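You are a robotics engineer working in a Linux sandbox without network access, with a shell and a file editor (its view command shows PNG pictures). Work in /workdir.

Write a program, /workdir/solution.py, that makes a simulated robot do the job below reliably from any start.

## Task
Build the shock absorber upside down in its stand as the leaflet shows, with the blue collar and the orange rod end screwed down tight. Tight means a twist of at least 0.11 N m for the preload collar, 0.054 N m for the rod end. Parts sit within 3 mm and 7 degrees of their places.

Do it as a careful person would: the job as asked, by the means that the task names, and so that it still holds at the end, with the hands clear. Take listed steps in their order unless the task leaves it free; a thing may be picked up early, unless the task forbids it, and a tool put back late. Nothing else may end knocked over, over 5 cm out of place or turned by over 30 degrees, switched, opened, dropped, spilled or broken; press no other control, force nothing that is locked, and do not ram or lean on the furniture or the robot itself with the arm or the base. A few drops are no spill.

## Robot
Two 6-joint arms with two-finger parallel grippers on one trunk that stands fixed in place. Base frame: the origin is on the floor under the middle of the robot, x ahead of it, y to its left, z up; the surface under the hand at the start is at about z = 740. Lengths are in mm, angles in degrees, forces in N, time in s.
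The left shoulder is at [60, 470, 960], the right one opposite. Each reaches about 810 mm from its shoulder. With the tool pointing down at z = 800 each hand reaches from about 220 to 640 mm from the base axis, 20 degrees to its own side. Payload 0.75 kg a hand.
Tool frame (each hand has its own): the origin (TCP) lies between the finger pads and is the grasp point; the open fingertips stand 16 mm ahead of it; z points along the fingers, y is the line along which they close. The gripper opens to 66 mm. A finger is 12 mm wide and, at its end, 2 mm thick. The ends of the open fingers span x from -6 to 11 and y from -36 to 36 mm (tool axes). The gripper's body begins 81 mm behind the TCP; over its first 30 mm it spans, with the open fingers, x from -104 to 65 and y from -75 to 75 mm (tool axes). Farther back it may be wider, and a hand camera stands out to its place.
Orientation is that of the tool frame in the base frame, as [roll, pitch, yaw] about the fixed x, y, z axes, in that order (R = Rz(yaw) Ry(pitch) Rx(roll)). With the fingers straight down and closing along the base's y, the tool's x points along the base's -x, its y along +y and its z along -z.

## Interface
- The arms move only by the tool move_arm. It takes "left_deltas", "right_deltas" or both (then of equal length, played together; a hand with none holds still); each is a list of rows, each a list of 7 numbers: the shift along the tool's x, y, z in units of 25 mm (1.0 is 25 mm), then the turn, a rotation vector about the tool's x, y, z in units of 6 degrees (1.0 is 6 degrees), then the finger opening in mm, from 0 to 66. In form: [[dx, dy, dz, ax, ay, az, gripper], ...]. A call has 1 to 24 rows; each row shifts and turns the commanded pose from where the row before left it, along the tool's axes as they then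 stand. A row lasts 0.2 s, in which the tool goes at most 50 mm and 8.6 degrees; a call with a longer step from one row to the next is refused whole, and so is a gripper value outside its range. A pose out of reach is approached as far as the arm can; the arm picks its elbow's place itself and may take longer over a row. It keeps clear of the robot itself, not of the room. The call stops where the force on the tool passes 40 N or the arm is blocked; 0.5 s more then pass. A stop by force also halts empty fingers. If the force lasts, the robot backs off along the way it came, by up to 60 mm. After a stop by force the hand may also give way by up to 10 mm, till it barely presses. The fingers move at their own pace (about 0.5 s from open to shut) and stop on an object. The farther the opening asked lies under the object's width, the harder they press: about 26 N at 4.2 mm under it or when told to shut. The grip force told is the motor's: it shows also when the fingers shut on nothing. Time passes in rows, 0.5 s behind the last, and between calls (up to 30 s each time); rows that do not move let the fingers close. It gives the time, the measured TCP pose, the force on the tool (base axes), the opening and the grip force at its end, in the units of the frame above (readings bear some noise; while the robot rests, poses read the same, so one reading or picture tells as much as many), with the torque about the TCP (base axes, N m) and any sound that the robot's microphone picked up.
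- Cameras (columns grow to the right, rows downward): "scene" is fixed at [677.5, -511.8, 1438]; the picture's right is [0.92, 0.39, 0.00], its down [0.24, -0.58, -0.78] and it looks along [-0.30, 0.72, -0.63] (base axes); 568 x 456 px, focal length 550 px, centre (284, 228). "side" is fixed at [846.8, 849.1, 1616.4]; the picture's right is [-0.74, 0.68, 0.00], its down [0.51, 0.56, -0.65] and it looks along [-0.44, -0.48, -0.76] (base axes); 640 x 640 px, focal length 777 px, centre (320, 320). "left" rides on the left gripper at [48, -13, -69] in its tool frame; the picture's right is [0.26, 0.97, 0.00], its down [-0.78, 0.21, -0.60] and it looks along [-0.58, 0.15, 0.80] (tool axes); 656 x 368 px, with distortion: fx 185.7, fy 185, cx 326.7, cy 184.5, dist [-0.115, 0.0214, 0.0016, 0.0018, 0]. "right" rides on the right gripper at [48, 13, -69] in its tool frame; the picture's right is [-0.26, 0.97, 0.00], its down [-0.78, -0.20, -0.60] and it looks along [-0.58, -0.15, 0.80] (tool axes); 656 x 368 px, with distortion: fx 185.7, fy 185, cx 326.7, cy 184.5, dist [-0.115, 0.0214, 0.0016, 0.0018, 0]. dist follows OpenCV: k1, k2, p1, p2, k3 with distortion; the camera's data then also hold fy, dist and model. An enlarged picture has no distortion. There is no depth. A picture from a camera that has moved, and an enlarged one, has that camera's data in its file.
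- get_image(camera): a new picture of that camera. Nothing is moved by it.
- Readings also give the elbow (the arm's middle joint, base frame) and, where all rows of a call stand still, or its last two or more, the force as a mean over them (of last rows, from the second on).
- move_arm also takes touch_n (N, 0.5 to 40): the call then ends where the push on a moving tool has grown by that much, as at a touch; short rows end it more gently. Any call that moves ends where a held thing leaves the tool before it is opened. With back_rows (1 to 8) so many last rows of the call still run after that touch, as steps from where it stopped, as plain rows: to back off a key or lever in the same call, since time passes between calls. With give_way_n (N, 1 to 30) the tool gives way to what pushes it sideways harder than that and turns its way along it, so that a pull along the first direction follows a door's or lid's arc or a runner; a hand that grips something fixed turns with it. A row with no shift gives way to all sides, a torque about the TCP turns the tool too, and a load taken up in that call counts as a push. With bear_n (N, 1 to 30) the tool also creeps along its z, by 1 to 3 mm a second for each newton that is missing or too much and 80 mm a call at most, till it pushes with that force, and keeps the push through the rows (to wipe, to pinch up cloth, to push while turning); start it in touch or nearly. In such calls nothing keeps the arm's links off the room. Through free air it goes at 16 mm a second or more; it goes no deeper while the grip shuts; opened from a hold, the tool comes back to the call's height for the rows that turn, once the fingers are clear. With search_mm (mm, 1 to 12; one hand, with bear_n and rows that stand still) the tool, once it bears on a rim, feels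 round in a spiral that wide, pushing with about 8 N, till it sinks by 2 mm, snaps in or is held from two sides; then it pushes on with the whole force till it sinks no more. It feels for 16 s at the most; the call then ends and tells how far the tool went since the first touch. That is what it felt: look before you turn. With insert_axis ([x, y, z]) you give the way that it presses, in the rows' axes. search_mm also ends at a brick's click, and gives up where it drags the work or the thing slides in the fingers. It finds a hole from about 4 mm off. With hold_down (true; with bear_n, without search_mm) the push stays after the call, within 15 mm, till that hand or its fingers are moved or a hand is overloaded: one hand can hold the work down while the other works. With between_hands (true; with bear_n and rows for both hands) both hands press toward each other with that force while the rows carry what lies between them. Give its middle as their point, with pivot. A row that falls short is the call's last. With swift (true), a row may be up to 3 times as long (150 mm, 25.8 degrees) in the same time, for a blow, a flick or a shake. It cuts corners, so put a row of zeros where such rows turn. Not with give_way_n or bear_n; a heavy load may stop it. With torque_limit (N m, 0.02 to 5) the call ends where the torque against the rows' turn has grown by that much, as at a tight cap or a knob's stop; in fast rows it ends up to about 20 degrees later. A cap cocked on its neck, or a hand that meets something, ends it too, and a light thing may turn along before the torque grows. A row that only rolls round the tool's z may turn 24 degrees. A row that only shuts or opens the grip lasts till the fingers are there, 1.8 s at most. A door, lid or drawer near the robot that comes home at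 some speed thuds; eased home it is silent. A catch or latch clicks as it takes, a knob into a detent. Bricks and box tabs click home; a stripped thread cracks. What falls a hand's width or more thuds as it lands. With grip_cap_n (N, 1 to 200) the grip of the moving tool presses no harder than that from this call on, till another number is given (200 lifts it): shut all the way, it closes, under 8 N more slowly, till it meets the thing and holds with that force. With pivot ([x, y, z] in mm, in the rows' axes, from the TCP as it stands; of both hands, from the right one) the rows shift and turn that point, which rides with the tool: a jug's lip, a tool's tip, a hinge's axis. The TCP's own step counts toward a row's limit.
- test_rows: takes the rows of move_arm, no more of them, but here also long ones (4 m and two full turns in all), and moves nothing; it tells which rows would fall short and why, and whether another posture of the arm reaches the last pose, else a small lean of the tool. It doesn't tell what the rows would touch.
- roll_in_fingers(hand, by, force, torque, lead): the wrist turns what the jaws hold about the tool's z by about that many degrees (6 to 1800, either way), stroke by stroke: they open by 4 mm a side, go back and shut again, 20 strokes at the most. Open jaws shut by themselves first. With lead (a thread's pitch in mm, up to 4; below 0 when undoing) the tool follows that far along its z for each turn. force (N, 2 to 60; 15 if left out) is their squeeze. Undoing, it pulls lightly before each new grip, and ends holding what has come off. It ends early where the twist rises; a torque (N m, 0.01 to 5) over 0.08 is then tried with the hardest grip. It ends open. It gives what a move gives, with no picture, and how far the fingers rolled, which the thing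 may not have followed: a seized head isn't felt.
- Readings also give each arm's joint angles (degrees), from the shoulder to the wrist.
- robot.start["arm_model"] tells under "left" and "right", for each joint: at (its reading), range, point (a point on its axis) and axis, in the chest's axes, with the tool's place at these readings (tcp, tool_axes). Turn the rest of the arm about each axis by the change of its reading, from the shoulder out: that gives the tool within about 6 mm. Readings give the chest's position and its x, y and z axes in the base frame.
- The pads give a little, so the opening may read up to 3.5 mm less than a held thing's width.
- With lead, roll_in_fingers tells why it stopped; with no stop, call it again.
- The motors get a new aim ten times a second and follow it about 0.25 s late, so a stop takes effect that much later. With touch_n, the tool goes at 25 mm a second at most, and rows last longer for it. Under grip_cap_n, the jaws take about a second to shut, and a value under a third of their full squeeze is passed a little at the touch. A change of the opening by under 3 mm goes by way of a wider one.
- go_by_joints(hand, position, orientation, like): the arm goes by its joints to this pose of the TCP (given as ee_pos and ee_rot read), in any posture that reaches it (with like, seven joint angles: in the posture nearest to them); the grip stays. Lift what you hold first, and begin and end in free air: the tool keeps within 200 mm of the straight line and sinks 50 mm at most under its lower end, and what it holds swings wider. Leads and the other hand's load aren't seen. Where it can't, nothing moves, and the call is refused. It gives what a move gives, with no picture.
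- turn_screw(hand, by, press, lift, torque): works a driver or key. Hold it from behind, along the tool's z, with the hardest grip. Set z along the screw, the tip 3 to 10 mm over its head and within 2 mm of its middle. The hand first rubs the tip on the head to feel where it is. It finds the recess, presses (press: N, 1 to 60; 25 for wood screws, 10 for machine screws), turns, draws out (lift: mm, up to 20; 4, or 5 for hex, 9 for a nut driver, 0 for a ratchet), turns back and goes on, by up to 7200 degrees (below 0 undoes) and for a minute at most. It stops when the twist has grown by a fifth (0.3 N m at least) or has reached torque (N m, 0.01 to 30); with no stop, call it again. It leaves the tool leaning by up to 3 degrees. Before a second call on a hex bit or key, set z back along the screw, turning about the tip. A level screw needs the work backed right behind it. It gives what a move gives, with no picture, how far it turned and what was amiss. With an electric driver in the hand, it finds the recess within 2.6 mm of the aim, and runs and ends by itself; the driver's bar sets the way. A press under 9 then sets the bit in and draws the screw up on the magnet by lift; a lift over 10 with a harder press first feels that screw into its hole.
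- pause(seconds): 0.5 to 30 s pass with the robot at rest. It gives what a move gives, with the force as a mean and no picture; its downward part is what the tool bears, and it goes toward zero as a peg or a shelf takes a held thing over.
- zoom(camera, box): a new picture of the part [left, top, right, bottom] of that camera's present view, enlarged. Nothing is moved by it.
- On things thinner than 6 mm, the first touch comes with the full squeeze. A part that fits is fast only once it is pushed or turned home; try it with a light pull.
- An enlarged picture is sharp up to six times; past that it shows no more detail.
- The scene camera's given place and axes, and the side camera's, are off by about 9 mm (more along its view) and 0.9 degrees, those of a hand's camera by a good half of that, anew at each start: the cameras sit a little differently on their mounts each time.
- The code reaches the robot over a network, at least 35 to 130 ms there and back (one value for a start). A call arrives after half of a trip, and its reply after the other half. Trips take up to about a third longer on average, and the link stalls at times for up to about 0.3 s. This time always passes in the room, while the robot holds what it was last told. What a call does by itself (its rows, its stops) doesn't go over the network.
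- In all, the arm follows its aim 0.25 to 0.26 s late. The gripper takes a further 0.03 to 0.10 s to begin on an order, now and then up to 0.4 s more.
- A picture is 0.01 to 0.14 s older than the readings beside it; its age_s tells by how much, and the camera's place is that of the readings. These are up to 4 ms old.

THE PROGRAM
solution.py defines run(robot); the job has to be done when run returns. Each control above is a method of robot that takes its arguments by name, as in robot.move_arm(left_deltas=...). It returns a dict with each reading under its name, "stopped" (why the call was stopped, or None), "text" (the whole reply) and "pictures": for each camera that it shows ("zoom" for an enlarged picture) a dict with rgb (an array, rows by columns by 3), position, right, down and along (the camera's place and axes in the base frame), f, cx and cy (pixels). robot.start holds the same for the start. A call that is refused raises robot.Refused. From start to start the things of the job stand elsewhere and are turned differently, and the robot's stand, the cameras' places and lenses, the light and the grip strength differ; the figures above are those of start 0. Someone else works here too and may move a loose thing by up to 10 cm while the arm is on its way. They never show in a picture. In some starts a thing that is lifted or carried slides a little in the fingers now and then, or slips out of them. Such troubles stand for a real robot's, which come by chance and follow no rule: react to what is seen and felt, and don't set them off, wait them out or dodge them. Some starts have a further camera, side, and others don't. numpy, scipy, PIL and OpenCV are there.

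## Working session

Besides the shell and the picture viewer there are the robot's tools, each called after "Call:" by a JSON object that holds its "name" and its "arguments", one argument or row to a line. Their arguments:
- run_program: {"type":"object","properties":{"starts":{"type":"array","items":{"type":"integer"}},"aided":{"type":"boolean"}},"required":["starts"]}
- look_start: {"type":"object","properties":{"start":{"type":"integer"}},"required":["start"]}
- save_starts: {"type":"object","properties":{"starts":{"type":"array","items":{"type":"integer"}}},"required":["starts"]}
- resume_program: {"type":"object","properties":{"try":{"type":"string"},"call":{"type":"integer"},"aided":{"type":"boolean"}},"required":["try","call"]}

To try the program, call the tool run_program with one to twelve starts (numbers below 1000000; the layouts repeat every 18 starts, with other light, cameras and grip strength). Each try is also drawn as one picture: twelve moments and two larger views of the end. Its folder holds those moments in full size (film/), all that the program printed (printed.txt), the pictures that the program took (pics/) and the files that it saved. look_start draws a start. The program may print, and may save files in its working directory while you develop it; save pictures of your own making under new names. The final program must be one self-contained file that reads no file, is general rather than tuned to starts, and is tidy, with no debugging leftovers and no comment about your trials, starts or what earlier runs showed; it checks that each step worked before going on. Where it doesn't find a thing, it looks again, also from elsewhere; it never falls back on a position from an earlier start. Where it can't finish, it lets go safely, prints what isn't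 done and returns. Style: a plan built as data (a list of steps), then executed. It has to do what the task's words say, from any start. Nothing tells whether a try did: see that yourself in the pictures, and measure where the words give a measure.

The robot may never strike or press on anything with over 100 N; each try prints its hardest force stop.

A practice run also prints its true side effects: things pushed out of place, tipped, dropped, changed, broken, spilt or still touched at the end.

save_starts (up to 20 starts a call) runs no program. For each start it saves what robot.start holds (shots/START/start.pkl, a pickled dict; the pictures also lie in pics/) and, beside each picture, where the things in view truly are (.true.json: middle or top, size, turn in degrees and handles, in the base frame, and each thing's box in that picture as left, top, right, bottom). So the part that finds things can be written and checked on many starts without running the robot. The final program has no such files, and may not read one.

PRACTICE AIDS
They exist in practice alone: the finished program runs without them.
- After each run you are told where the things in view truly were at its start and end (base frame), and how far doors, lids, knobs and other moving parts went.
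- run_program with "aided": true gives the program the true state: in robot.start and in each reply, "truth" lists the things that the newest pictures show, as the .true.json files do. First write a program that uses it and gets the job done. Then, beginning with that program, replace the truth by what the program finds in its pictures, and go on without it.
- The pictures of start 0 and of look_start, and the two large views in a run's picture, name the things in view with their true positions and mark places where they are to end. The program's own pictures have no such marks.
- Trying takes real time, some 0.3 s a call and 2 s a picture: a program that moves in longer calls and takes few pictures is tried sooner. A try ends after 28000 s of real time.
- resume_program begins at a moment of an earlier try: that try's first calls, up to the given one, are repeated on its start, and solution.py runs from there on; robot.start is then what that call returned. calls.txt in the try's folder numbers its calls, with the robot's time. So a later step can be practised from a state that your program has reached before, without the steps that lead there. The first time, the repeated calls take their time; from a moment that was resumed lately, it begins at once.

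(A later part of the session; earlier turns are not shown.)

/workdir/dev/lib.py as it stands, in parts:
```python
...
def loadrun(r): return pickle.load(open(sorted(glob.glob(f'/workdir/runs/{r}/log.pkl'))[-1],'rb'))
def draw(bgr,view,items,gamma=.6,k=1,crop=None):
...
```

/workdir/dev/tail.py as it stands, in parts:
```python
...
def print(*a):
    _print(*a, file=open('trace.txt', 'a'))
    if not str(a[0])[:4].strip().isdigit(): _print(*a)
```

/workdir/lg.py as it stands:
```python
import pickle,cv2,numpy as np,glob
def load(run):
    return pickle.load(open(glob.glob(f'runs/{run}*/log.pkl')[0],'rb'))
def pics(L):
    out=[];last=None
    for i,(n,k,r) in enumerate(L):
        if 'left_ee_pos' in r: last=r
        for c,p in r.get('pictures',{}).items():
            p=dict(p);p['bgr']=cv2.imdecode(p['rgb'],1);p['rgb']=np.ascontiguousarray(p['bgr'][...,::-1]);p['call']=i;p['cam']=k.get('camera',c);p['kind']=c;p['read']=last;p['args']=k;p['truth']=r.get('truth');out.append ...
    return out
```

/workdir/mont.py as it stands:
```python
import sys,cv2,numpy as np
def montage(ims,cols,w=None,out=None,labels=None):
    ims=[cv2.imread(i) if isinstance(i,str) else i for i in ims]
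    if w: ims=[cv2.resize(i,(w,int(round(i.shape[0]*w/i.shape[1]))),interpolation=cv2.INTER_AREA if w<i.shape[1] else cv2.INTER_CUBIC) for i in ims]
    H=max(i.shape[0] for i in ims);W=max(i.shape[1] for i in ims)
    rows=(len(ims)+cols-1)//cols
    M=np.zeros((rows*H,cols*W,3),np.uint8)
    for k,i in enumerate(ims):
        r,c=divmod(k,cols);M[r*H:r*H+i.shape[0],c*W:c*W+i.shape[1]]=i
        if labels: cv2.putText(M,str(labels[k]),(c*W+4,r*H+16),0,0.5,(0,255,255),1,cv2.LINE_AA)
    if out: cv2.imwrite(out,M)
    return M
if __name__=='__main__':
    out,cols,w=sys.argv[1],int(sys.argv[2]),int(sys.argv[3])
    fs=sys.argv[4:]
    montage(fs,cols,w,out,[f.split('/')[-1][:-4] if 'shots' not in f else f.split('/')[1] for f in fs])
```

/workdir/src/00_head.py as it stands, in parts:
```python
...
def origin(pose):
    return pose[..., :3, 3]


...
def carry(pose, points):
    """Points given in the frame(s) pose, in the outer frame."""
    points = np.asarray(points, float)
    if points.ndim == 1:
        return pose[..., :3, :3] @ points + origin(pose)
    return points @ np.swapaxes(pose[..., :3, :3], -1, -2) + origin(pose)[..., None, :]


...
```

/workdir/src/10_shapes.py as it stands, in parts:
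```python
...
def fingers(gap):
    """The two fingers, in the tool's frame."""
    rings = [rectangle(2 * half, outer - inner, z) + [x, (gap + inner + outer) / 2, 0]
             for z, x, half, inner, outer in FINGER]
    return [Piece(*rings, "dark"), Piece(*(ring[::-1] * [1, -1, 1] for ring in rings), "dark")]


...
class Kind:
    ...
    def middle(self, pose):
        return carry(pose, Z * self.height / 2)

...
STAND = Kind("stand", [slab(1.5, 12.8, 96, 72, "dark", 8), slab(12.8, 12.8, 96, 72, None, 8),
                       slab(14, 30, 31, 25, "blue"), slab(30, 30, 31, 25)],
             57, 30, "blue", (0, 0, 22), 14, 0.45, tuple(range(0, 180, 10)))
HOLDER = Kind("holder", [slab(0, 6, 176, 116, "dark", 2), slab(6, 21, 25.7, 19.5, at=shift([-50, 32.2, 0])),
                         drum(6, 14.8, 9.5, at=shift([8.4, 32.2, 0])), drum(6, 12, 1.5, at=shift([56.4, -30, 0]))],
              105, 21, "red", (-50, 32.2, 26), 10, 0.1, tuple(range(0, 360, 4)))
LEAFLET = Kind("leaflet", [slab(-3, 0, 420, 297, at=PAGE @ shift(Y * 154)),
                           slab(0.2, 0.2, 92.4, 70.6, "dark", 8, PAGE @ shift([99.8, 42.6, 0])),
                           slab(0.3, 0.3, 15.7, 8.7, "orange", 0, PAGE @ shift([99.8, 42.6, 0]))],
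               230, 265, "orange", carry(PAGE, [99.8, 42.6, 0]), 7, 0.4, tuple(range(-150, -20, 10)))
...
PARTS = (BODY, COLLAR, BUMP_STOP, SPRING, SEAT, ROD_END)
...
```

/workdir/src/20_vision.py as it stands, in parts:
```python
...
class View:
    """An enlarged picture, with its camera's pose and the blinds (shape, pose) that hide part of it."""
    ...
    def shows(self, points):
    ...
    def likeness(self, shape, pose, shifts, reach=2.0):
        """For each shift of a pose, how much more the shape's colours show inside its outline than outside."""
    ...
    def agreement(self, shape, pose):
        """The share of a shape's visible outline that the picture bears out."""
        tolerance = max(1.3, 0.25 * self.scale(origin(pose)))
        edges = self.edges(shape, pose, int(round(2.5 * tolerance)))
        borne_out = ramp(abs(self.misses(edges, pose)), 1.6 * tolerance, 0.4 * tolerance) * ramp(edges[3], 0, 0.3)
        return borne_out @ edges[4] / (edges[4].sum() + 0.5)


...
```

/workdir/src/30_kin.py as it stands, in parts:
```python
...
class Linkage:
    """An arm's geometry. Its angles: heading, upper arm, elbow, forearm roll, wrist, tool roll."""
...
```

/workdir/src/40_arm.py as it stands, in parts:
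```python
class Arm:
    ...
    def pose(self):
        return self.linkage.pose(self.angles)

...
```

```bash
cd /workdir; grep -v "head pan" runs/024_start3/trace.txt | cut -c1-230 | awk '$1>=125' | head -90; python - <<'E'
import pickle
for s in (3,7,30):
    L=pickle.load(open(f'runs/024_start{s}/log.pkl','rb'))
    from collections import Counter
    print(s,Counter(l[0] for l in L), Counter((l[0],tuple(l[2]['pictures'])) for l in L), sum(len(v) for l in L if l[0]=='move_arm' for k,v in l[1].items() if 'deltas' in k))
E
ls -la --time-style=full-iso runs/024_start30
```

```text
 125       see shock body 0.89 [376.4 114.5 813.5] y62.6 t0.2 | err [ 1.4 -1.5  0.5] y60 t0
 125 STEP put the preload collar on  t=242 real=379 cpu=57
 125     grasp preload collar 10.6 right direct=False lean 10 q [ 47. -54. 110.  -7.  31.  46.]
 130     travel right [ 307. -211.  851.] err [-0.1  0.1 -3.6] q [ 49. -67. 108.  -5.  46.  45.]
 131       see preload collar 0.84 [ 314.9 -206.7  747.6] y2.3 t15.4 | err [ 2.9 -0.7 -0.4] y170 t15
 131     grasp preload collar 10.7 right direct=False lean 10 q [ 49. -53. 107. -11.  34.  39.]
 132     travel right [ 306. -202.  851.] err [0.7 0.8 0.5] q [ 51. -66. 105.  -8.  49.  37.]
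 134       see preload collar 0.71 [ 313.9 -206.5  749.3] y-165.3 t14.0 | err [ 1.9 -0.5  1.3] y170 t15
 135       settle [-0.7 -0.2  8.8] [0.2 1.9 0.2] ang 0.3 F3
 139       settle [ 0.4 -0.7  4.9] [2.  0.7 0.6] [1.4 0.5 0.5] [ 0.2 -0.5  0.4] ang 0.6 F2
 140       see preload collar 0.64 [ 313.5 -206.4  749.3] y-171.8 t13.9 | err [ 1.5 -0.4  1.3] y170 t15
 140       settle [ 0.3 -0.7  0.3] ang 0.6 F0
 141       grip right 0 -> 30.9
 143       see preload collar 0.52 [ 314.2 -206.7  784.8] y-176.4 t15.3 | err [ 2.2 -0.7  0.8] y170 t15
 143       see preload collar 0.52 [ 314.2 -206.7  784.8] y-176.4 t15.3 | err [ 2.2 -0.7  0.8] y170 t15
 143       in hand [ 1.9 -0.  11.7] axis [10.  -0.5] gap 30.9
 143   set_down preload collar
 145     travel right [181. -31. 787.] err [ 18.  -13.8  59.1] q [ 72. -46.  73.  -1.  72.   3.]
 146       see preload collar 0.73 [197.4 -49.7 833.8] y-124.7 t1.3 | err [ 1.4 -1.7  1.8] y-138 t1
 146       in hand [ 1.8 -0.  11.7] axis [ 9.9 -0.5] gap 30.9
 160       lower to 739.5 False (17.9,-13.3,829.0|-0) (17.9,-13.2,829.0|0) (17.9,-13.1,829.0|1) (17.9,-12.8,829.0|0) (17.9,-12.7,829.0|1) (17.9,-12.7,829.0|0) (17.9,-12.6,829.0|1) (17.9,-12.5,829.0|1) (17.9,-12.5,829.0|0) (17.9,-1
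 162     grasp preload collar 0.4 left direct=True lean 0 q [-77. -30.  61.   0.  59.  -2.]
 167     travel left [181. -37. 848.] err [16.4  6.9  3. ] q [-75. -39.  59.   1.  70.  -1.]
 168       see preload collar 0.00 none
 169     recognise preload collar False [180.  -35.  744.5] y0.0 t0.0 | err [117.   60.  600.5] y140 t180
put the preload collar on: the preload collar is not where it was
 173     travel left [ 300.  150. 1045.] err [-1.2 -4.9  2.8] q [-53. -70.  70.  -0.  90. -38.]
 177     travel left [ 380.  110. 1045.] err [-0.6 -0.4 -0.8] q [-50. -57.  51.   3.  91. -34.]
 181     travel left [ 430.  130. 1045.] err [ 0.6  0.3 -1.8] q [-45. -59.  56.   8.  80. -31.]
 187     travel right [ 300. -150. 1045.] err [ -15.7  -49.3 -155.2] q [ 47. -67.  98.   7.  67.  29.]
 190     travel right [ 380. -110. 1045.] err [  20.9   81.  -103.1] q [ 49. -35.  34.   9.  89.  21.]
 193     travel right [ 430. -130. 1045.] err [ 7.3 46.9 20.9] q [ 48. -44.  27.  -7.  97.  22.]
 195     recognise coil spring True [389.7  13.1 772. ] y89.4 t0.0 | err [ 1.7 -0.9  0. ] y71 t0
 195     recognise preload collar False none
 195     recognise rod end True [251.6  13.9 753.3] y58.5 t0.0 | err [-0.4  2.9  0.3] y57 t0
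 195     recognise spring seat True [470.9 -85.9 750. ] y163.1 t18.6 | err [ 1.9 -0.9  4. ] y104 t0
 195     recognise bump stop True [463.6  -5.8 745.2] y10.9 t0.0 | err [ 1.6 -0.8  0.2] y61 t0
 196     travel right [ 400.  -60. 1045.] err [27.  -1.3  3.7] q [ 49. -30.   4.  -2. 112.  67.]
 200     travel right [ 440. -170. 1045.] err [  1.6 -66.7  27.2] q [ 33. -64.  57.  -3.  93. -63.]
 204     travel right [ 260. -330. 1045.] err [  45.5 -105.7   41.2] q [  11. -101.   96.   -3.   93.   15.]
 207     travel right [ 450. -330. 1045.] err [-112.2   16.6  -13.8] q [ 31. -90.  97.  -3.  76.  34.]
 210     travel right [ 500. -220. 1045.] err [-69.8  65.6 -64.8] q [ 39. -67.  82.   4.  52.   9.]
 215     travel right [ 440. -170. 1045.] err [-15.7  73.8 -61.7] q [  46.  -42.   39.   -1.   94. -169.]
 223     travel left [ 400.   60. 1045.] err [-2.6 -3.4 -7.5] q [-51. -29.   4.   1. 117. -91.]
 228     travel left [ 440.  170. 1045.] err [-12.6   7.8  -9.2] q [-38. -56.  53.  -1.  94.  61.]
 233     travel left [ 260.  330. 1045.] err [-0.9  3.3  2.6] q [ -35. -102.  104.    0.   87.  -35.]
 238     travel left [ 450.  330. 1045.] err [ 0.7 -1.2 -4. ] q [-21. -74.  77.   3.  79. -22.]
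 242     travel left [ 500.  220. 1045.] err [-1.8 -2.1 -0.9] q [-30. -67.  70.  -0.  62.   0.]
 247     travel left [ 440.  170. 1045.] err [ 0.9 -0.3  0.9] q [-39. -52.  43.   1.  99. 171.]
 249     recognise coil spring True [389.7  13.1 772. ] y89.4 t0.0 | err [ 1.7 -0.9  0. ] y71 t0 (old)
 249     recognise preload collar True [ 541.  -146.5  756. ] y-88.8 t90.0 | err [478.  -51.5 612. ] y140 t180 (old)
 249     recognise rod end True [251.6  13.9 753.3] y58.5 t0.0 | err [-0.4  2.9  0.3] y57 t0 (old)
 249     recognise spring seat True [472.5 -80.7 746. ] y-96.0 t0.0 | err [3.5 4.3 0. ] y104 t0 (old)
 249     recognise bump stop True [464.4  -1.4 745.2] y-106.3 t0.0 | err [2.4 3.6 0.2] y61 t0 (old)
 249     grasp preload collar 27.9 right direct=False lean 40 q [  18.  -24.   64.   64.   54. -115.]
 255     travel right [ 543. -224.  823.] err [ -19.4 -169.7   52. ] q [ 10. -56.  83.  -1.  53. -54.]
 256       see preload collar 0.00 none
 257     recognise preload collar False [ 541.  -146.5  756. ] y-88.8 t90.0 | err [478.  -51.5 612. ] y140 t180 (old)
put the preload collar on: the preload collar is not where it was
 261     travel left [ 300.  150. 1045.] err [-6.  -0.3 -3.9] q [-54. -71.  72.   1.  89. -39.]
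 265     travel left [ 380.  110. 1045.] err [ 0.  -1.8 -1.4] q [-50. -56.  51.   3.  92. -35.]
 268     travel left [ 430.  130. 1045.] err [ 0.1 -0.8 -0.8] q [-45. -59.  56.   7.  80. -31.]
 274     travel right [ 300. -150. 1045.] err [-103.3 -154.5  -28.2] q [  49. -100.  109.    1.   89.   29.]
 278     travel right [ 380. -110. 1045.] err [-172.9   42.8 -164.4] q [ 67. -59.  88.   8.  59.  41.]
 281     travel right [ 430. -130. 1045.] err [-24.7 155.  -16.4] q [ 55. -27.   3.   2.  98.  28.]
 283     recognise coil spring True [391.   12.3 772. ] y76.8 t0.0 | err [ 3.  -1.7  0. ] y71 t0
 283     recognise preload collar False none
 283     recognise rod end True [253.5  12.6 753.3] y58.4 t0.0 | err [1.5 1.6 0.3] y57 t0
 283     recognise spring seat True [470.7 -84.5 746. ] y-58.9 t0.0 | err [1.7 0.5 0. ] y104 t0
 283     recognise bump stop True [464.8  -6.4 745.2] y-18.0 t0.0 | err [ 2.8 -1.4  0.2] y61 t0
 284     travel right [ 400.  -60. 1045.] err [  4.8  82.7 -15.7] q [ 55. -27.   3.   2.  98.  30.]
 288     travel right [ 440. -170. 1045.] err [-18.2 125.9 -34.4] q [ 49. -43.  35.   1.  87.   1.]
 292     travel right [ 260. -330. 1045.] err [  37.4  -17.5 -150.1] q [ 25. -87. 122.   3.  54.  22.]
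 295     travel right [ 450. -330. 1045.] err [-84.6   6.   60.9] q [ 26. -89.  82.  -1.  86.  29.]
 298     travel right [ 500. -220. 1045.] err [-27.3  38.6  65. ] q [ 34. -66.  55.   1.  76.   3.]
 302     travel right [ 440. -170. 1045.] err [15.1 -4.  38.8] q [  39.  -48.   30.   -7.  107. -171.]
 310     travel left [ 400.   60. 1045.] err [-3.7 -5.1 -4.8] q [-51. -30.   5.   0. 116. -91.]
 315     travel left [ 440.  170. 1045.] err [-8.9  6.5 -9.4] q [-38. -55.  50.  -0.  95.  61.]
 320     travel left [ 260.  330. 1045.] err [-1.9  3.4  4.8] q [ -35. -102.  104.    0.   87.  -35.]
 324     travel left [ 450.  330. 1045.] err [ 1.3 -0.9 -8.3] q [-21. -73.  77.   3.  78. -22.]
 327     travel left [ 500.  220. 1045.] err [-2.1 -0.1 -0.2] q [-30. -67.  70.  -0.  62.   0.]
 331     travel left [ 440.  170. 1045.] err [ 2.2 -1.1  0.8] q [-38. -51.  43.   1.  99. 171.]
 333     recognise coil spring True [390.9  12.4 772. ] y56.0 t0.0 | err [ 2.9 -1.6  0. ] y71 t0
 333     recognise preload collar False none
 333     recognise rod end True [253.5  12.6 753.3] y58.4 t0.0 | err [1.5 1.6 0.3] y57 t0
 333     recognise spring seat True [472.2 -80.5 746. ] y-97.9 t0.0 | err [3.2 4.5 0. ] y104 t0
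 333     recognise bump stop True [464.2  -1.3 745.2] y-86.1 t0.0 | err [2.2 3.7 0.2] y61 t0
put the preload collar on: cannot find the preload collar
 336     travel left [ 300.  150. 1045.] err [-2.6  1.2 -0.2] q [-53. -72.  73.  -0.  88. -38.]
 339     travel left [ 380.  110. 1045.] err [ 1.1  0.3 -1.5] q [-49. -56.  51.   3.  92. -34.]
3 Counter({'move_arm': 361, 'zoom': 203, 'start': 1}) Counter({('move_arm', ()): 361, ('zoom', ('zoom',)): 203, ('start', ('scene', 'right', 'left', 'side')): 1}) 6101
7 Counter({'move_arm': 398, 'zoom': 162, 'start': 1}) Counter({('move_arm', ()): 398, ('zoom', ('zoom',)): 162, ('start', ('scene', 'right', 'left', 'side')): 1}) 2722
30 Counter({'zoom': 58, 'move_arm': 53, 'start': 1}) Counter({('zoom', ('zoom',)): 58, ('move_arm', ()): 53, ('start', ('scene', 'right', 'left', 'side')): 1}) 743
total 6256
drwxr-xr-x  4 agent agent    4096 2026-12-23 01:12:32.484241912 +0000 .
drwxr-xr-x 36 agent agent    4096 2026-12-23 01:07:18.400226896 +0000 ..
-rw-r--r--  1 agent agent    1935 1970-01-01 00:00:00.000000000 +0000 calls.txt
-rw-r--r--  1 agent agent   20555 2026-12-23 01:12:11.132388691 +0000 ev.pkl
drwxr-xr-x  2 agent agent    4096 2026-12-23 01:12:32.464241911 +0000 film
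-rw-r--r--  1 agent agent 1111967 1970-01-01 00:00:00.000000000 +0000 film.png
-rw-r--r--  1 agent agent 5152507 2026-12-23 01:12:11.128240891 +0000 log.pkl
drwxr-xr-x  2 agent agent    4096 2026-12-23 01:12:09.344177076 +0000 pics
-rw-r--r--  1 agent agent     491 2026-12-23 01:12:11.125686031 +0000 printed.txt
-rw-r--r--  1 agent agent   80182 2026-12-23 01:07:15.515420868 +0000 solution.py
-rw-r--r--  1 agent agent    4942 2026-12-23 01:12:11.125686031 +0000 trace.txt
```

View /workdir/runs/024_start3/film.png

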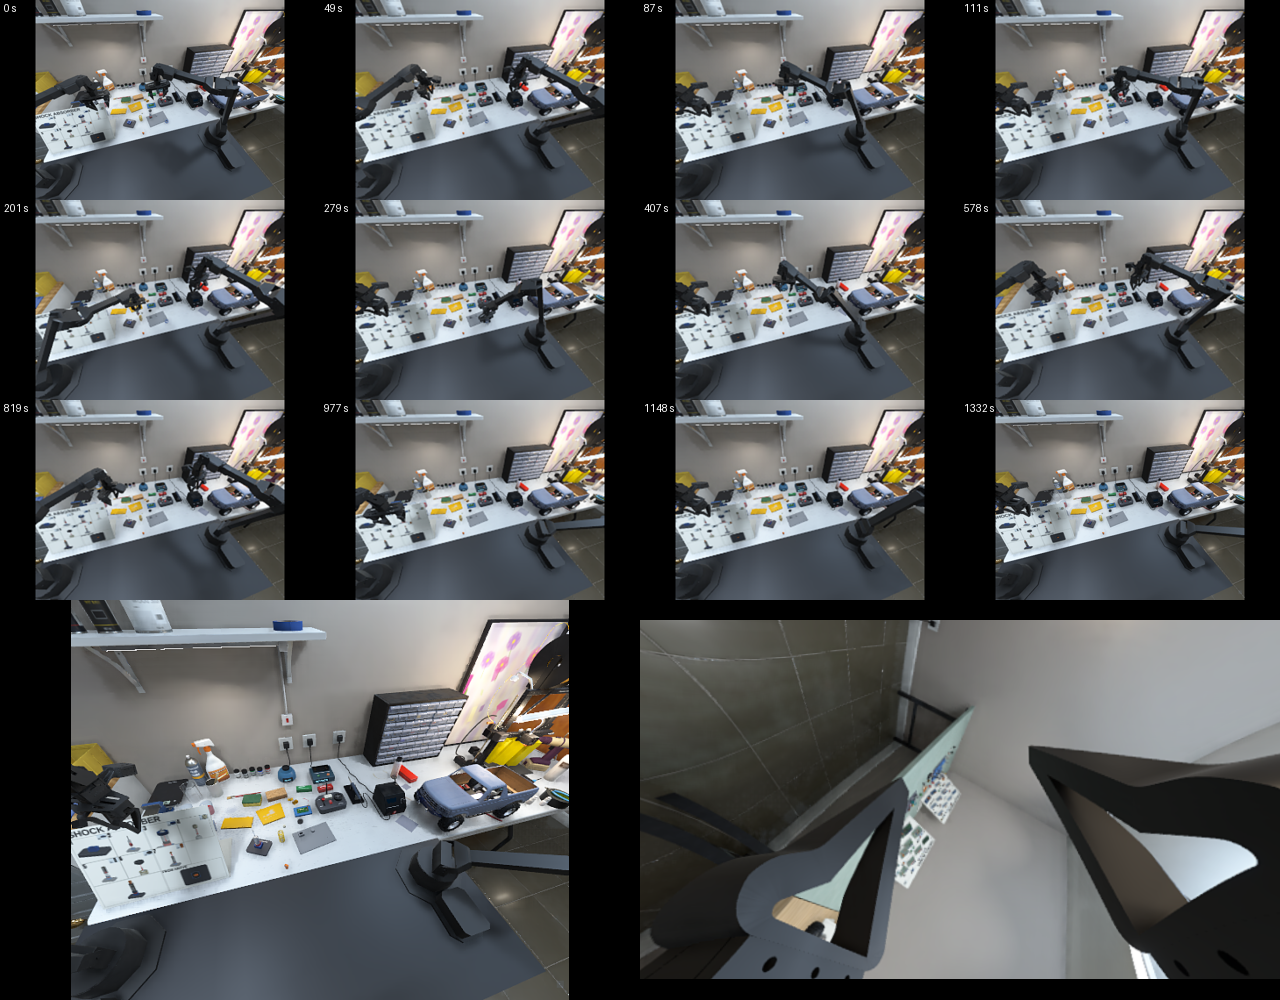

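```bash
cd /workdir/dev; export OMP_NUM_THREADS=1 OPENBLAS_NUM_THREADS=1; grep "!!" ../runs/024_start*/trace.txt | grep -v "head pan, tilt: \[-15.3, 44.7\]$" | cut -c1-330 | head -20; cat > a1.py <<'E'
from lib import *
L=loadrun('024_start3');K=Linkage(L[0][2],'right')
print(L[0][2].keys())
for i in list(range(142,150))+list(range(158,166)):
    n,k,r=L[i]
    if n=='move_arm':
        h=[x for x in k if 'deltas' in x][0][:-7]
        print(i,h,len(k[h+'_deltas']),'t',r['time_s'],r[h+'_ee_pos'],'cmd',origin(Linkage(L[0][2],h).pose(r['qc'])),r['q']-r['qc'],r[h+'_contact_force'],r['stopped'])
for s in (30,7):
  L=loadrun(f'024_start{s}')
  for i in range(20,30):
    n,k,r=L[i]
    if n=='move_arm':
        h=[x for x in k if 'deltas' in x][0][:-7]
        print(i,h,len(k[h+'_deltas']),'t',r['time_s'],r[h+'_ee_pos'],'cmd',origin(Linkage(L[0][2],h).pose(r['qc'])),r['q'],r['q']-r['qc'],r['stopped'])
L=loadrun('024_start7')
for i in range(79,135):
    n,k,r=L[i];print(i,n,[len(v) for kk,v in k.items() if 'deltas' in kk],r.get('time_s'),end=' | ')
E
python a1.py
```

```text
../runs/024_start3/trace.txt: 161    !! head pan, tilt: [-15.3, 44.7] / heard: thud, thud
dict_keys(['stopped', 'time_s', 'left_ee_pos', 'left_ee_rot', 'left_contact_force', 'left_ft_torque', 'left_finger_gap', 'left_grasp_force', 'left_joint angles', 'left_elbow', 'right_ee_pos', 'right_ee_rot', 'right_contact_force', 'right_ft_torque', 'right_finger_gap', 'right_grasp_force', 'right_joint angles', 'right_elbow', 'chest position', 'chest axes', 'head pan, tilt', 'truth', 'pictures', 'arm_model'])
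142 right 6 t 286.0 [312.2, -206.9, 797.3] cmd [ 312.65 -202.1   803.8 ] [-0.29  0.83  0.36 -0.46 -0.28  0.52] [-0.1, -0.4, -4.3] NoneTraceback (most recent call last):
  File "/workdir/dev/a1.py", line 8, in <module>
    print(i,h,len(k[h+'_deltas']),'t',r['time_s'],r[h+'_ee_pos'],'cmd',origin(Linkage(L[0][2],h).pose(r['qc'])),r['q']-r['qc'],r[h+'_contact_force'],r['stopped'])
                                                                                                      ~^^^^^^
KeyError: 'qc'
```

```bash
cd /workdir/dev; export OMP_NUM_THREADS=1 OPENBLAS_NUM_THREADS=1; sed -i "s/if n=='move_arm':/if n=='move_arm' and 'qc' in r:/" a1.py; python a1.py; python - <<'E'
from lib import *
L=loadrun('024_start3')
for i in range(159,170):
    print(i,[(t['centre'],t['tilt']) for t in L[i][2].get('truth',[]) if t['name']=='preload collar'],L[i][2].get('heard'))
E
```

```text
dict_keys(['stopped', 'time_s', 'left_ee_pos', 'left_ee_rot', 'left_contact_force', 'left_ft_torque', 'left_finger_gap', 'left_grasp_force', 'left_joint angles', 'left_elbow', 'right_ee_pos', 'right_ee_rot', 'right_contact_force', 'right_ft_torque', 'right_finger_gap', 'right_grasp_force', 'right_joint angles', 'right_elbow', 'chest position', 'chest axes', 'head pan, tilt', 'truth', 'pictures', 'arm_model'])
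142 right 6 t 286.0 [312.2, -206.9, 797.3] cmd [ 312.65 -202.1   803.8 ] [-0.29  0.83  0.36 -0.46 -0.28  0.52] [-0.1, -0.4, -4.3] None
145 right 19 t 295.2 [196.5, -46.0, 845.6] cmd [173.94 -36.07 780.58] [-2.61 -8.16  0.63 -1.29  5.89  3.01] [-1.3, -6.6, 0.9] None
147 right 13 t 296.1 [196.4, -45.8, 845.6] cmd [155.39 -26.76 705.  ] [ -4.92 -18.02   2.82  -2.03  13.85   5.99] [-2.5, -6.4, 0.0] None
148 right 4 t 296.8 [196.4, -45.7, 845.6] cmd [144.88 -19.4  704.08] [ -6.42 -18.01   2.79  -2.03  15.36   6.  ] [-1.6, -5.1, -0.2] None
149 right 4 t 297.6 [196.4, -45.6, 845.6] cmd [134.05 -12.26 703.29] [ -7.92 -17.99   2.76  -2.03  16.88   6.  ] [-1.6, -3.8, 0.0] None
158 right 4 t 304.5 [196.4, -44.8, 845.6] cmd [ 23.83  32.99 695.56] [-21.43 -18.24   1.67  -1.92  30.9    5.95] [-0.2, -3.2, 0.1] None
159 right 4 t 305.3 [196.4, -44.7, 845.6] cmd [ 10.51  35.95 692.73] [-22.92 -18.54   1.48  -1.92  32.84   5.94] [-1.2, -2.6, -0.3] None
160 right 1 t 306.0 [196.7, -43.6, 848.4] cmd [ 10.51  35.95 698.13] [-22.92 -17.79   0.63  -1.89  33.03   5.91] [-1.5, -4.8, -0.2] None
161 right 1 t 307.0 [198.6, -43.8, 849.2] cmd [ 10.51  35.95 698.13] [-23.11 -17.78   0.45  -2.01  33.22   5.86] [-0.2, -6.6, -0.3] None
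162 right 7 t 309.0 [211.3, 2.6, 900.6] cmd [  5.13  67.98 759.9 ] [-22.97  -9.72 -10.96  -2.21  36.49   5.94] [-2.4, -8.5, -1.3] None
164 right 22 t 319.6 [362.3, -320.6, 1211.0] cmd [ 301.92 -227.61  987.77] [-10.53  11.2  -57.17 -15.73  57.06  10.53] [6.0, 3.2, 3.5] None
23 left 15 t 40.3 [400.5, 59.1, 1046.1] cmd [ 401.45   61.   1042.78] [-50.17 -28.14   0.    -0.57 118.34 -90.13] [-0.2   4.   -8.63 -0.06  4.45  0.1 ] None
28 left 24 t 53.1 [429.2, 181.9, 1033.1] cmd [ 426.68  184.04 1040.72] [-38.02 -56.36  52.89   0.13  93.65  61.89] [ 0.01  1.39 -0.71 -0.06  0.23  0.02] None
24 left 15 t 39.5 [400.4, 59.5, 1042.6] cmd [ 401.98   60.4  1041.63] [-50.41 -31.8    7.96   0.22 114.14 -90.12] [-0.28  0.15 -0.5   0.24  0.35  0.22] None
28 left 20 t 51.3 [440.1, 170.0, 1043.6] cmd [ 438.29  171.63 1051.47] [-38.08 -52.    43.88  -0.51  98.42  61.65] [ 0.    1.36 -0.7  -0.05  0.44 -0.07] None
79 zoom [] None | 80 move_arm [19] 178.3 | 81 zoom [] None | 82 zoom [] None | 83 zoom [] None | 84 move_arm [10] 183.7 | 85 move_arm [5] 185.3 | 86 zoom [] None | 87 move_arm [5] 187.0 | 88 move_arm [4] 188.4 | 89 move_arm [4] 189.7 | 90 zoom [] None | 91 move_arm [1] 190.8 | 92 move_arm [5] 192.4 | 93 move_arm [6] 194.2 | 94 move_arm [4] 195.5 | 95 move_arm [4] 196.9 | 96 zoom [] None | 97 move_arm [24] 202.5 | 98 move_arm [13] 205.6 | 99 zoom [] None | 100 zoom [] None | 101 move_arm [5] 207.4 | 102 move_arm [5] 209.0 | 103 move_arm [5] 210.5 | 104 zoom [] None | 105 move_arm [4] 212.0 | 106 move_arm [4] 213.4 | 107 move_arm [4] 214.7 | 108 move_arm [4] 216.1 | 109 move_arm [4] 217.4 | 110 move_arm [4] 218.8 | 111 move_arm [4] 220.1 | 112 move_arm [4] 221.5 | 113 move_arm [4] 222.8 | 114 move_arm [1] 224.6 | 115 move_arm [6] 226.4 | 116 move_arm [8] 228.6 | 117 zoom [] None | 118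 zoom [] None | 119 move_arm [24] 234.7 | 120 move_arm [4] 236.1 | 121 zoom [] None | 122 move_arm [3] 239.2 | 123 move_arm [5] 240.7 | 124 zoom [] None | 125 move_arm [5] 242.4 | 126 move_arm [5] 243.9 | 127 move_arm [4] 245.3 | 128 move_arm [3] 246.5 | 129 move_arm [3] 247.6 | 130 move_arm [4] 249.0 | 131 zoom [] None | 132 move_arm [4] 250.6 | 133 move_arm [1] 251.5 | 134 move_arm [6] 253.3 | 159 [([196.0, -47.0, 832.0], 1)] None
160 [([196.0, -46.0, 835.0], 1)] None
161 [([63.0, -95.0, 144.0], 178)] thud, thud
162 [] None
163 [] None
164 [([63.0, -95.0, 144.0], 180)] None
165 [([63.0, -95.0, 144.0], 180)] None
166 [] None
167 [] None
168 [] None
169 [([63.0, -95.0, 144.0], 180)] None
```

```bash
cd /workdir/dev; export OMP_NUM_THREADS=1 OPENBLAS_NUM_THREADS=1
cat >> lib.py <<'E'
KINDS={k.name:k for k in (STAND,HOLDER,LEAFLET,*PARTS)}
def view_at(L,call,blinds=None):
    r=L[call][2];p=dict(r['pictures']['zoom']);bgr=cv2.imdecode(p['rgb'],1);p['rgb']=bgr[...,::-1]
    if blinds is None:
        h=L[call][1]['camera'];gap=next(l[2][h+'_finger_gap'] for l in L[call::-1] if h+'_finger_gap' in l[2]);blinds=[(gap,r['tool'])]
    v=View(p,r['camera'],[(KINDS[n].shape if isinstance(n,str) else fingers(n),P) for n,P in blinds]);v.bgr=bgr;return v
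def events(run): return pickle.load(open(f'/workdir/runs/{run}/ev.pkl','rb'))
def truth_at(L,call):
    T={}
    for l in L[:call+1]:
        for t in l[2].get('truth',[]): T[t['name']]=t
    return T
E
cat > ev.py <<'E'
from lib import *
ims=[];lab=[]
args=sys.argv[1:];N=int(os.environ.get('N',400));G=float(os.environ.get('G',.7))
for run,calls in zip(args[::2],args[1::2]):
    L=loadrun(run);E=events(run)
    for c in eval('['+calls+']'):
        es=[e for e in E if e['call']==c and e['pose'] is not None]
        if not es:
            v=view_at(L,c);ims.append(cv2.resize(v.bgr,(N,N)));lab.append(f'{run[9:]}:{c}');continue
        e=max(es,key=lambda e:e['merit']);v=view_at(L,c,e['blinds']);k=KINDS[e['kind']];P=e['pose']
        lk=v.likeness(k.shape,P,np.zeros((1,3)),1.2)[0]/k.contrast;ins=v.shows(carry(P,np.vstack([p.corners for p in k.shape if p.colour]))).mean()
        print(run,c,k.name,f"merit {e['merit']:.2f} agree {v.agreement(k.shape,P):.2f} like {lk:.2f} sight {ins:.2f}",v.size)
        ims.append(draw(v.bgr,v,[(k.shape,P)],G,crop=(k.middle(P),float(os.environ.get('Z',1.3))*np.hypot(k.radius,k.height/2)+5,N)));lab.append(f"{run[9:]}:{c} {e['merit']:.2f}")
montage(ims,min(len(ims),1600//N),N,'/workdir/v/a.jpg',lab)
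E
python ev.py 024_start7 82,131,144,168,177,204,300,436,458,481,482 024_start3 124
```

```text
024_start7 82 holder merit 0.07 agree 0.72 like 1.03 sight 0.25 [656 373]
024_start7 131 preload collar merit 0.60 agree 0.72 like 0.72 sight 1.00 [656 373]
024_start7 144 preload collar merit 0.52 agree 0.74 like 0.63 sight 0.79 [656 373]
024_start7 168 preload collar merit 0.50 agree 0.68 like 0.66 sight 0.72 [656 373]
024_start7 177 preload collar merit 0.28 agree 0.50 like 0.52 sight 0.72 [656 373]
024_start7 204 preload collar merit 0.28 agree 0.51 like 0.51 sight 0.70 [656 373]
024_start7 300 stand merit 0.56 agree 0.93 like 1.03 sight 0.50 [656 373]
024_start7 436 coil spring merit 0.56 agree 0.94 like 1.55 sight 0.50 [656 373]
024_start7 458 stand merit 0.20 agree 0.98 like 1.00 sight 0.30 [656 373]
024_start7 481 stand merit 0.17 agree 0.99 like 1.08 sight 0.29 [656 373]
024_start7 482 stand merit 0.20 agree 0.99 like 0.94 sight 0.30 [656 373]
024_start3 124 stand merit 0.46 agree 0.93 like 1.09 sight 0.45 [656 373]
```

View /workdir/v/a.jpg

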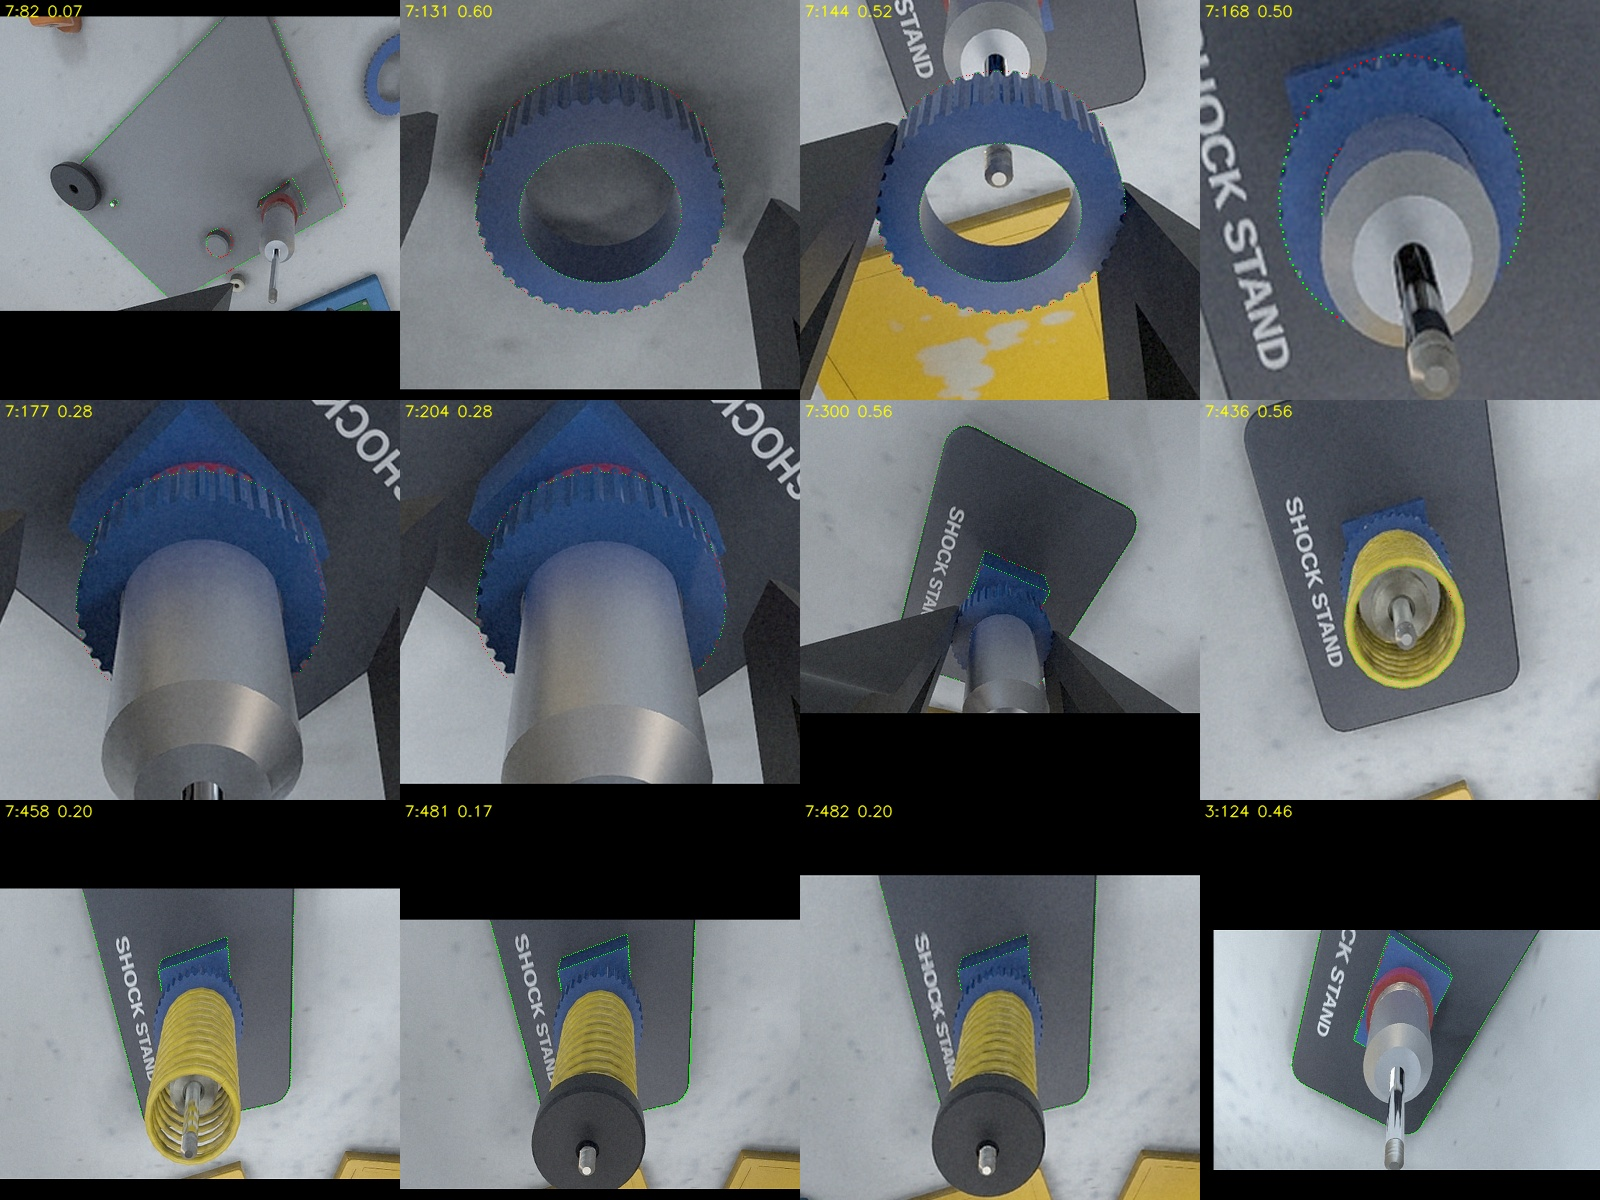

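```bash
cd /workdir/dev; export OMP_NUM_THREADS=1 OPENBLAS_NUM_THREADS=1; python - <<'E'
from lib import *
for r in (9,10,11,12,17,18,19,20):
    L=loadrun(f'{r:03d}_start30')
    for i in (0,len(L)-1):
        T=truth_at(L,i);print(r,i,[(n[:7],T[n]['centre'][2],T[n]['yaw']) for n in ('shock stand','shock body','preload collar','rod end') if n in T])
print(T['rod end'])
E
python ev.py 024_start30 42,45,47,49,50,53,56,24
```

```text
9 0 [('shock s', 755.0, -172.0), ('shock b', 804.0, -91.0), ('preload', 744.0, -65.0), ('rod end', 753.0, 162.0)]
9 73 [('shock s', 755.0, -172.0), ('shock b', 813.0, -172.0), ('preload', 788.0, -61.0), ('rod end', 753.0, 162.0)]
10 0 [('shock s', 755.0, -172.0), ('shock b', 813.0, -172.0), ('preload', 788.0, -61.0), ('rod end', 753.0, 162.0)]
10 20 [('shock s', 755.0, -178.0), ('shock b', 813.0, -178.0), ('preload', 786.0, -177.0), ('rod end', 753.0, 162.0)]
11 0 [('shock s', 755.0, -172.0), ('shock b', 813.0, -172.0), ('preload', 788.0, -61.0), ('rod end', 753.0, 162.0)]
11 146 [('shock s', 755.0, -147.0), ('shock b', 813.0, -147.0), ('preload', 788.0, 39.0), ('rod end', 753.0, 162.0)]
12 0 [('shock s', 755.0, -172.0), ('shock b', 813.0, -172.0), ('preload', 788.0, -61.0), ('rod end', 753.0, 162.0)]
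12 88 [('shock s', 755.0, 173.0), ('shock b', 813.0, 169.0), ('preload', 786.0, -78.0), ('rod end', 753.0, 162.0)]
17 0 [('shock s', 755.0, 173.0), ('shock b', 813.0, 171.0), ('preload', 785.0, -75.0), ('rod end', 753.0, 162.0)]
17 81 [('shock s', 755.0, 173.0), ('shock b', 813.0, 172.0), ('preload', 785.0, -75.0), ('rod end', 898.0, 180.0)]
18 0 [('shock s', 755.0, 173.0), ('shock b', 813.0, 172.0), ('preload', 785.0, -75.0), ('rod end', 898.0, 180.0)]
18 117 [('shock s', 755.0, 173.0), ('shock b', 813.0, 170.0), ('preload', 785.0, -77.0), ('rod end', 878.0, 2.0)]
19 0 [('shock s', 755.0, 173.0), ('shock b', 813.0, 170.0), ('preload', 785.0, -77.0), ('rod end', 878.0, 2.0)]
19 94 [('shock s', 755.0, 173.0), ('shock b', 813.0, 169.0), ('preload', 785.0, -78.0), ('rod end', 876.0, -177.0)]
20 0 [('shock s', 755.0, 173.0), ('shock b', 813.0, 169.0), ('preload', 785.0, -78.0), ('rod end', 876.0, -177.0)]
20 120 [('shock s', 755.0, 156.0), ('shock b', 813.0, 150.0), ('preload', 785.0, -96.0), ('rod end', 875.0, 158.0)]
{'name': 'rod end', 'centre': [454.0, 185.0, 875.0], 'size': [16.0, 12.0, 27.0], 'yaw': 158.0, 'tilt': 0, 'foot_top_z': [862.0, 889.0]}
024_start30 47 holder merit 0.29 agree 0.29 like 1.49 sight 0.75 [656 373]
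024_start30 50 holder merit 0.40 agree 0.40 like 1.16 sight 1.00 [656 373]
```

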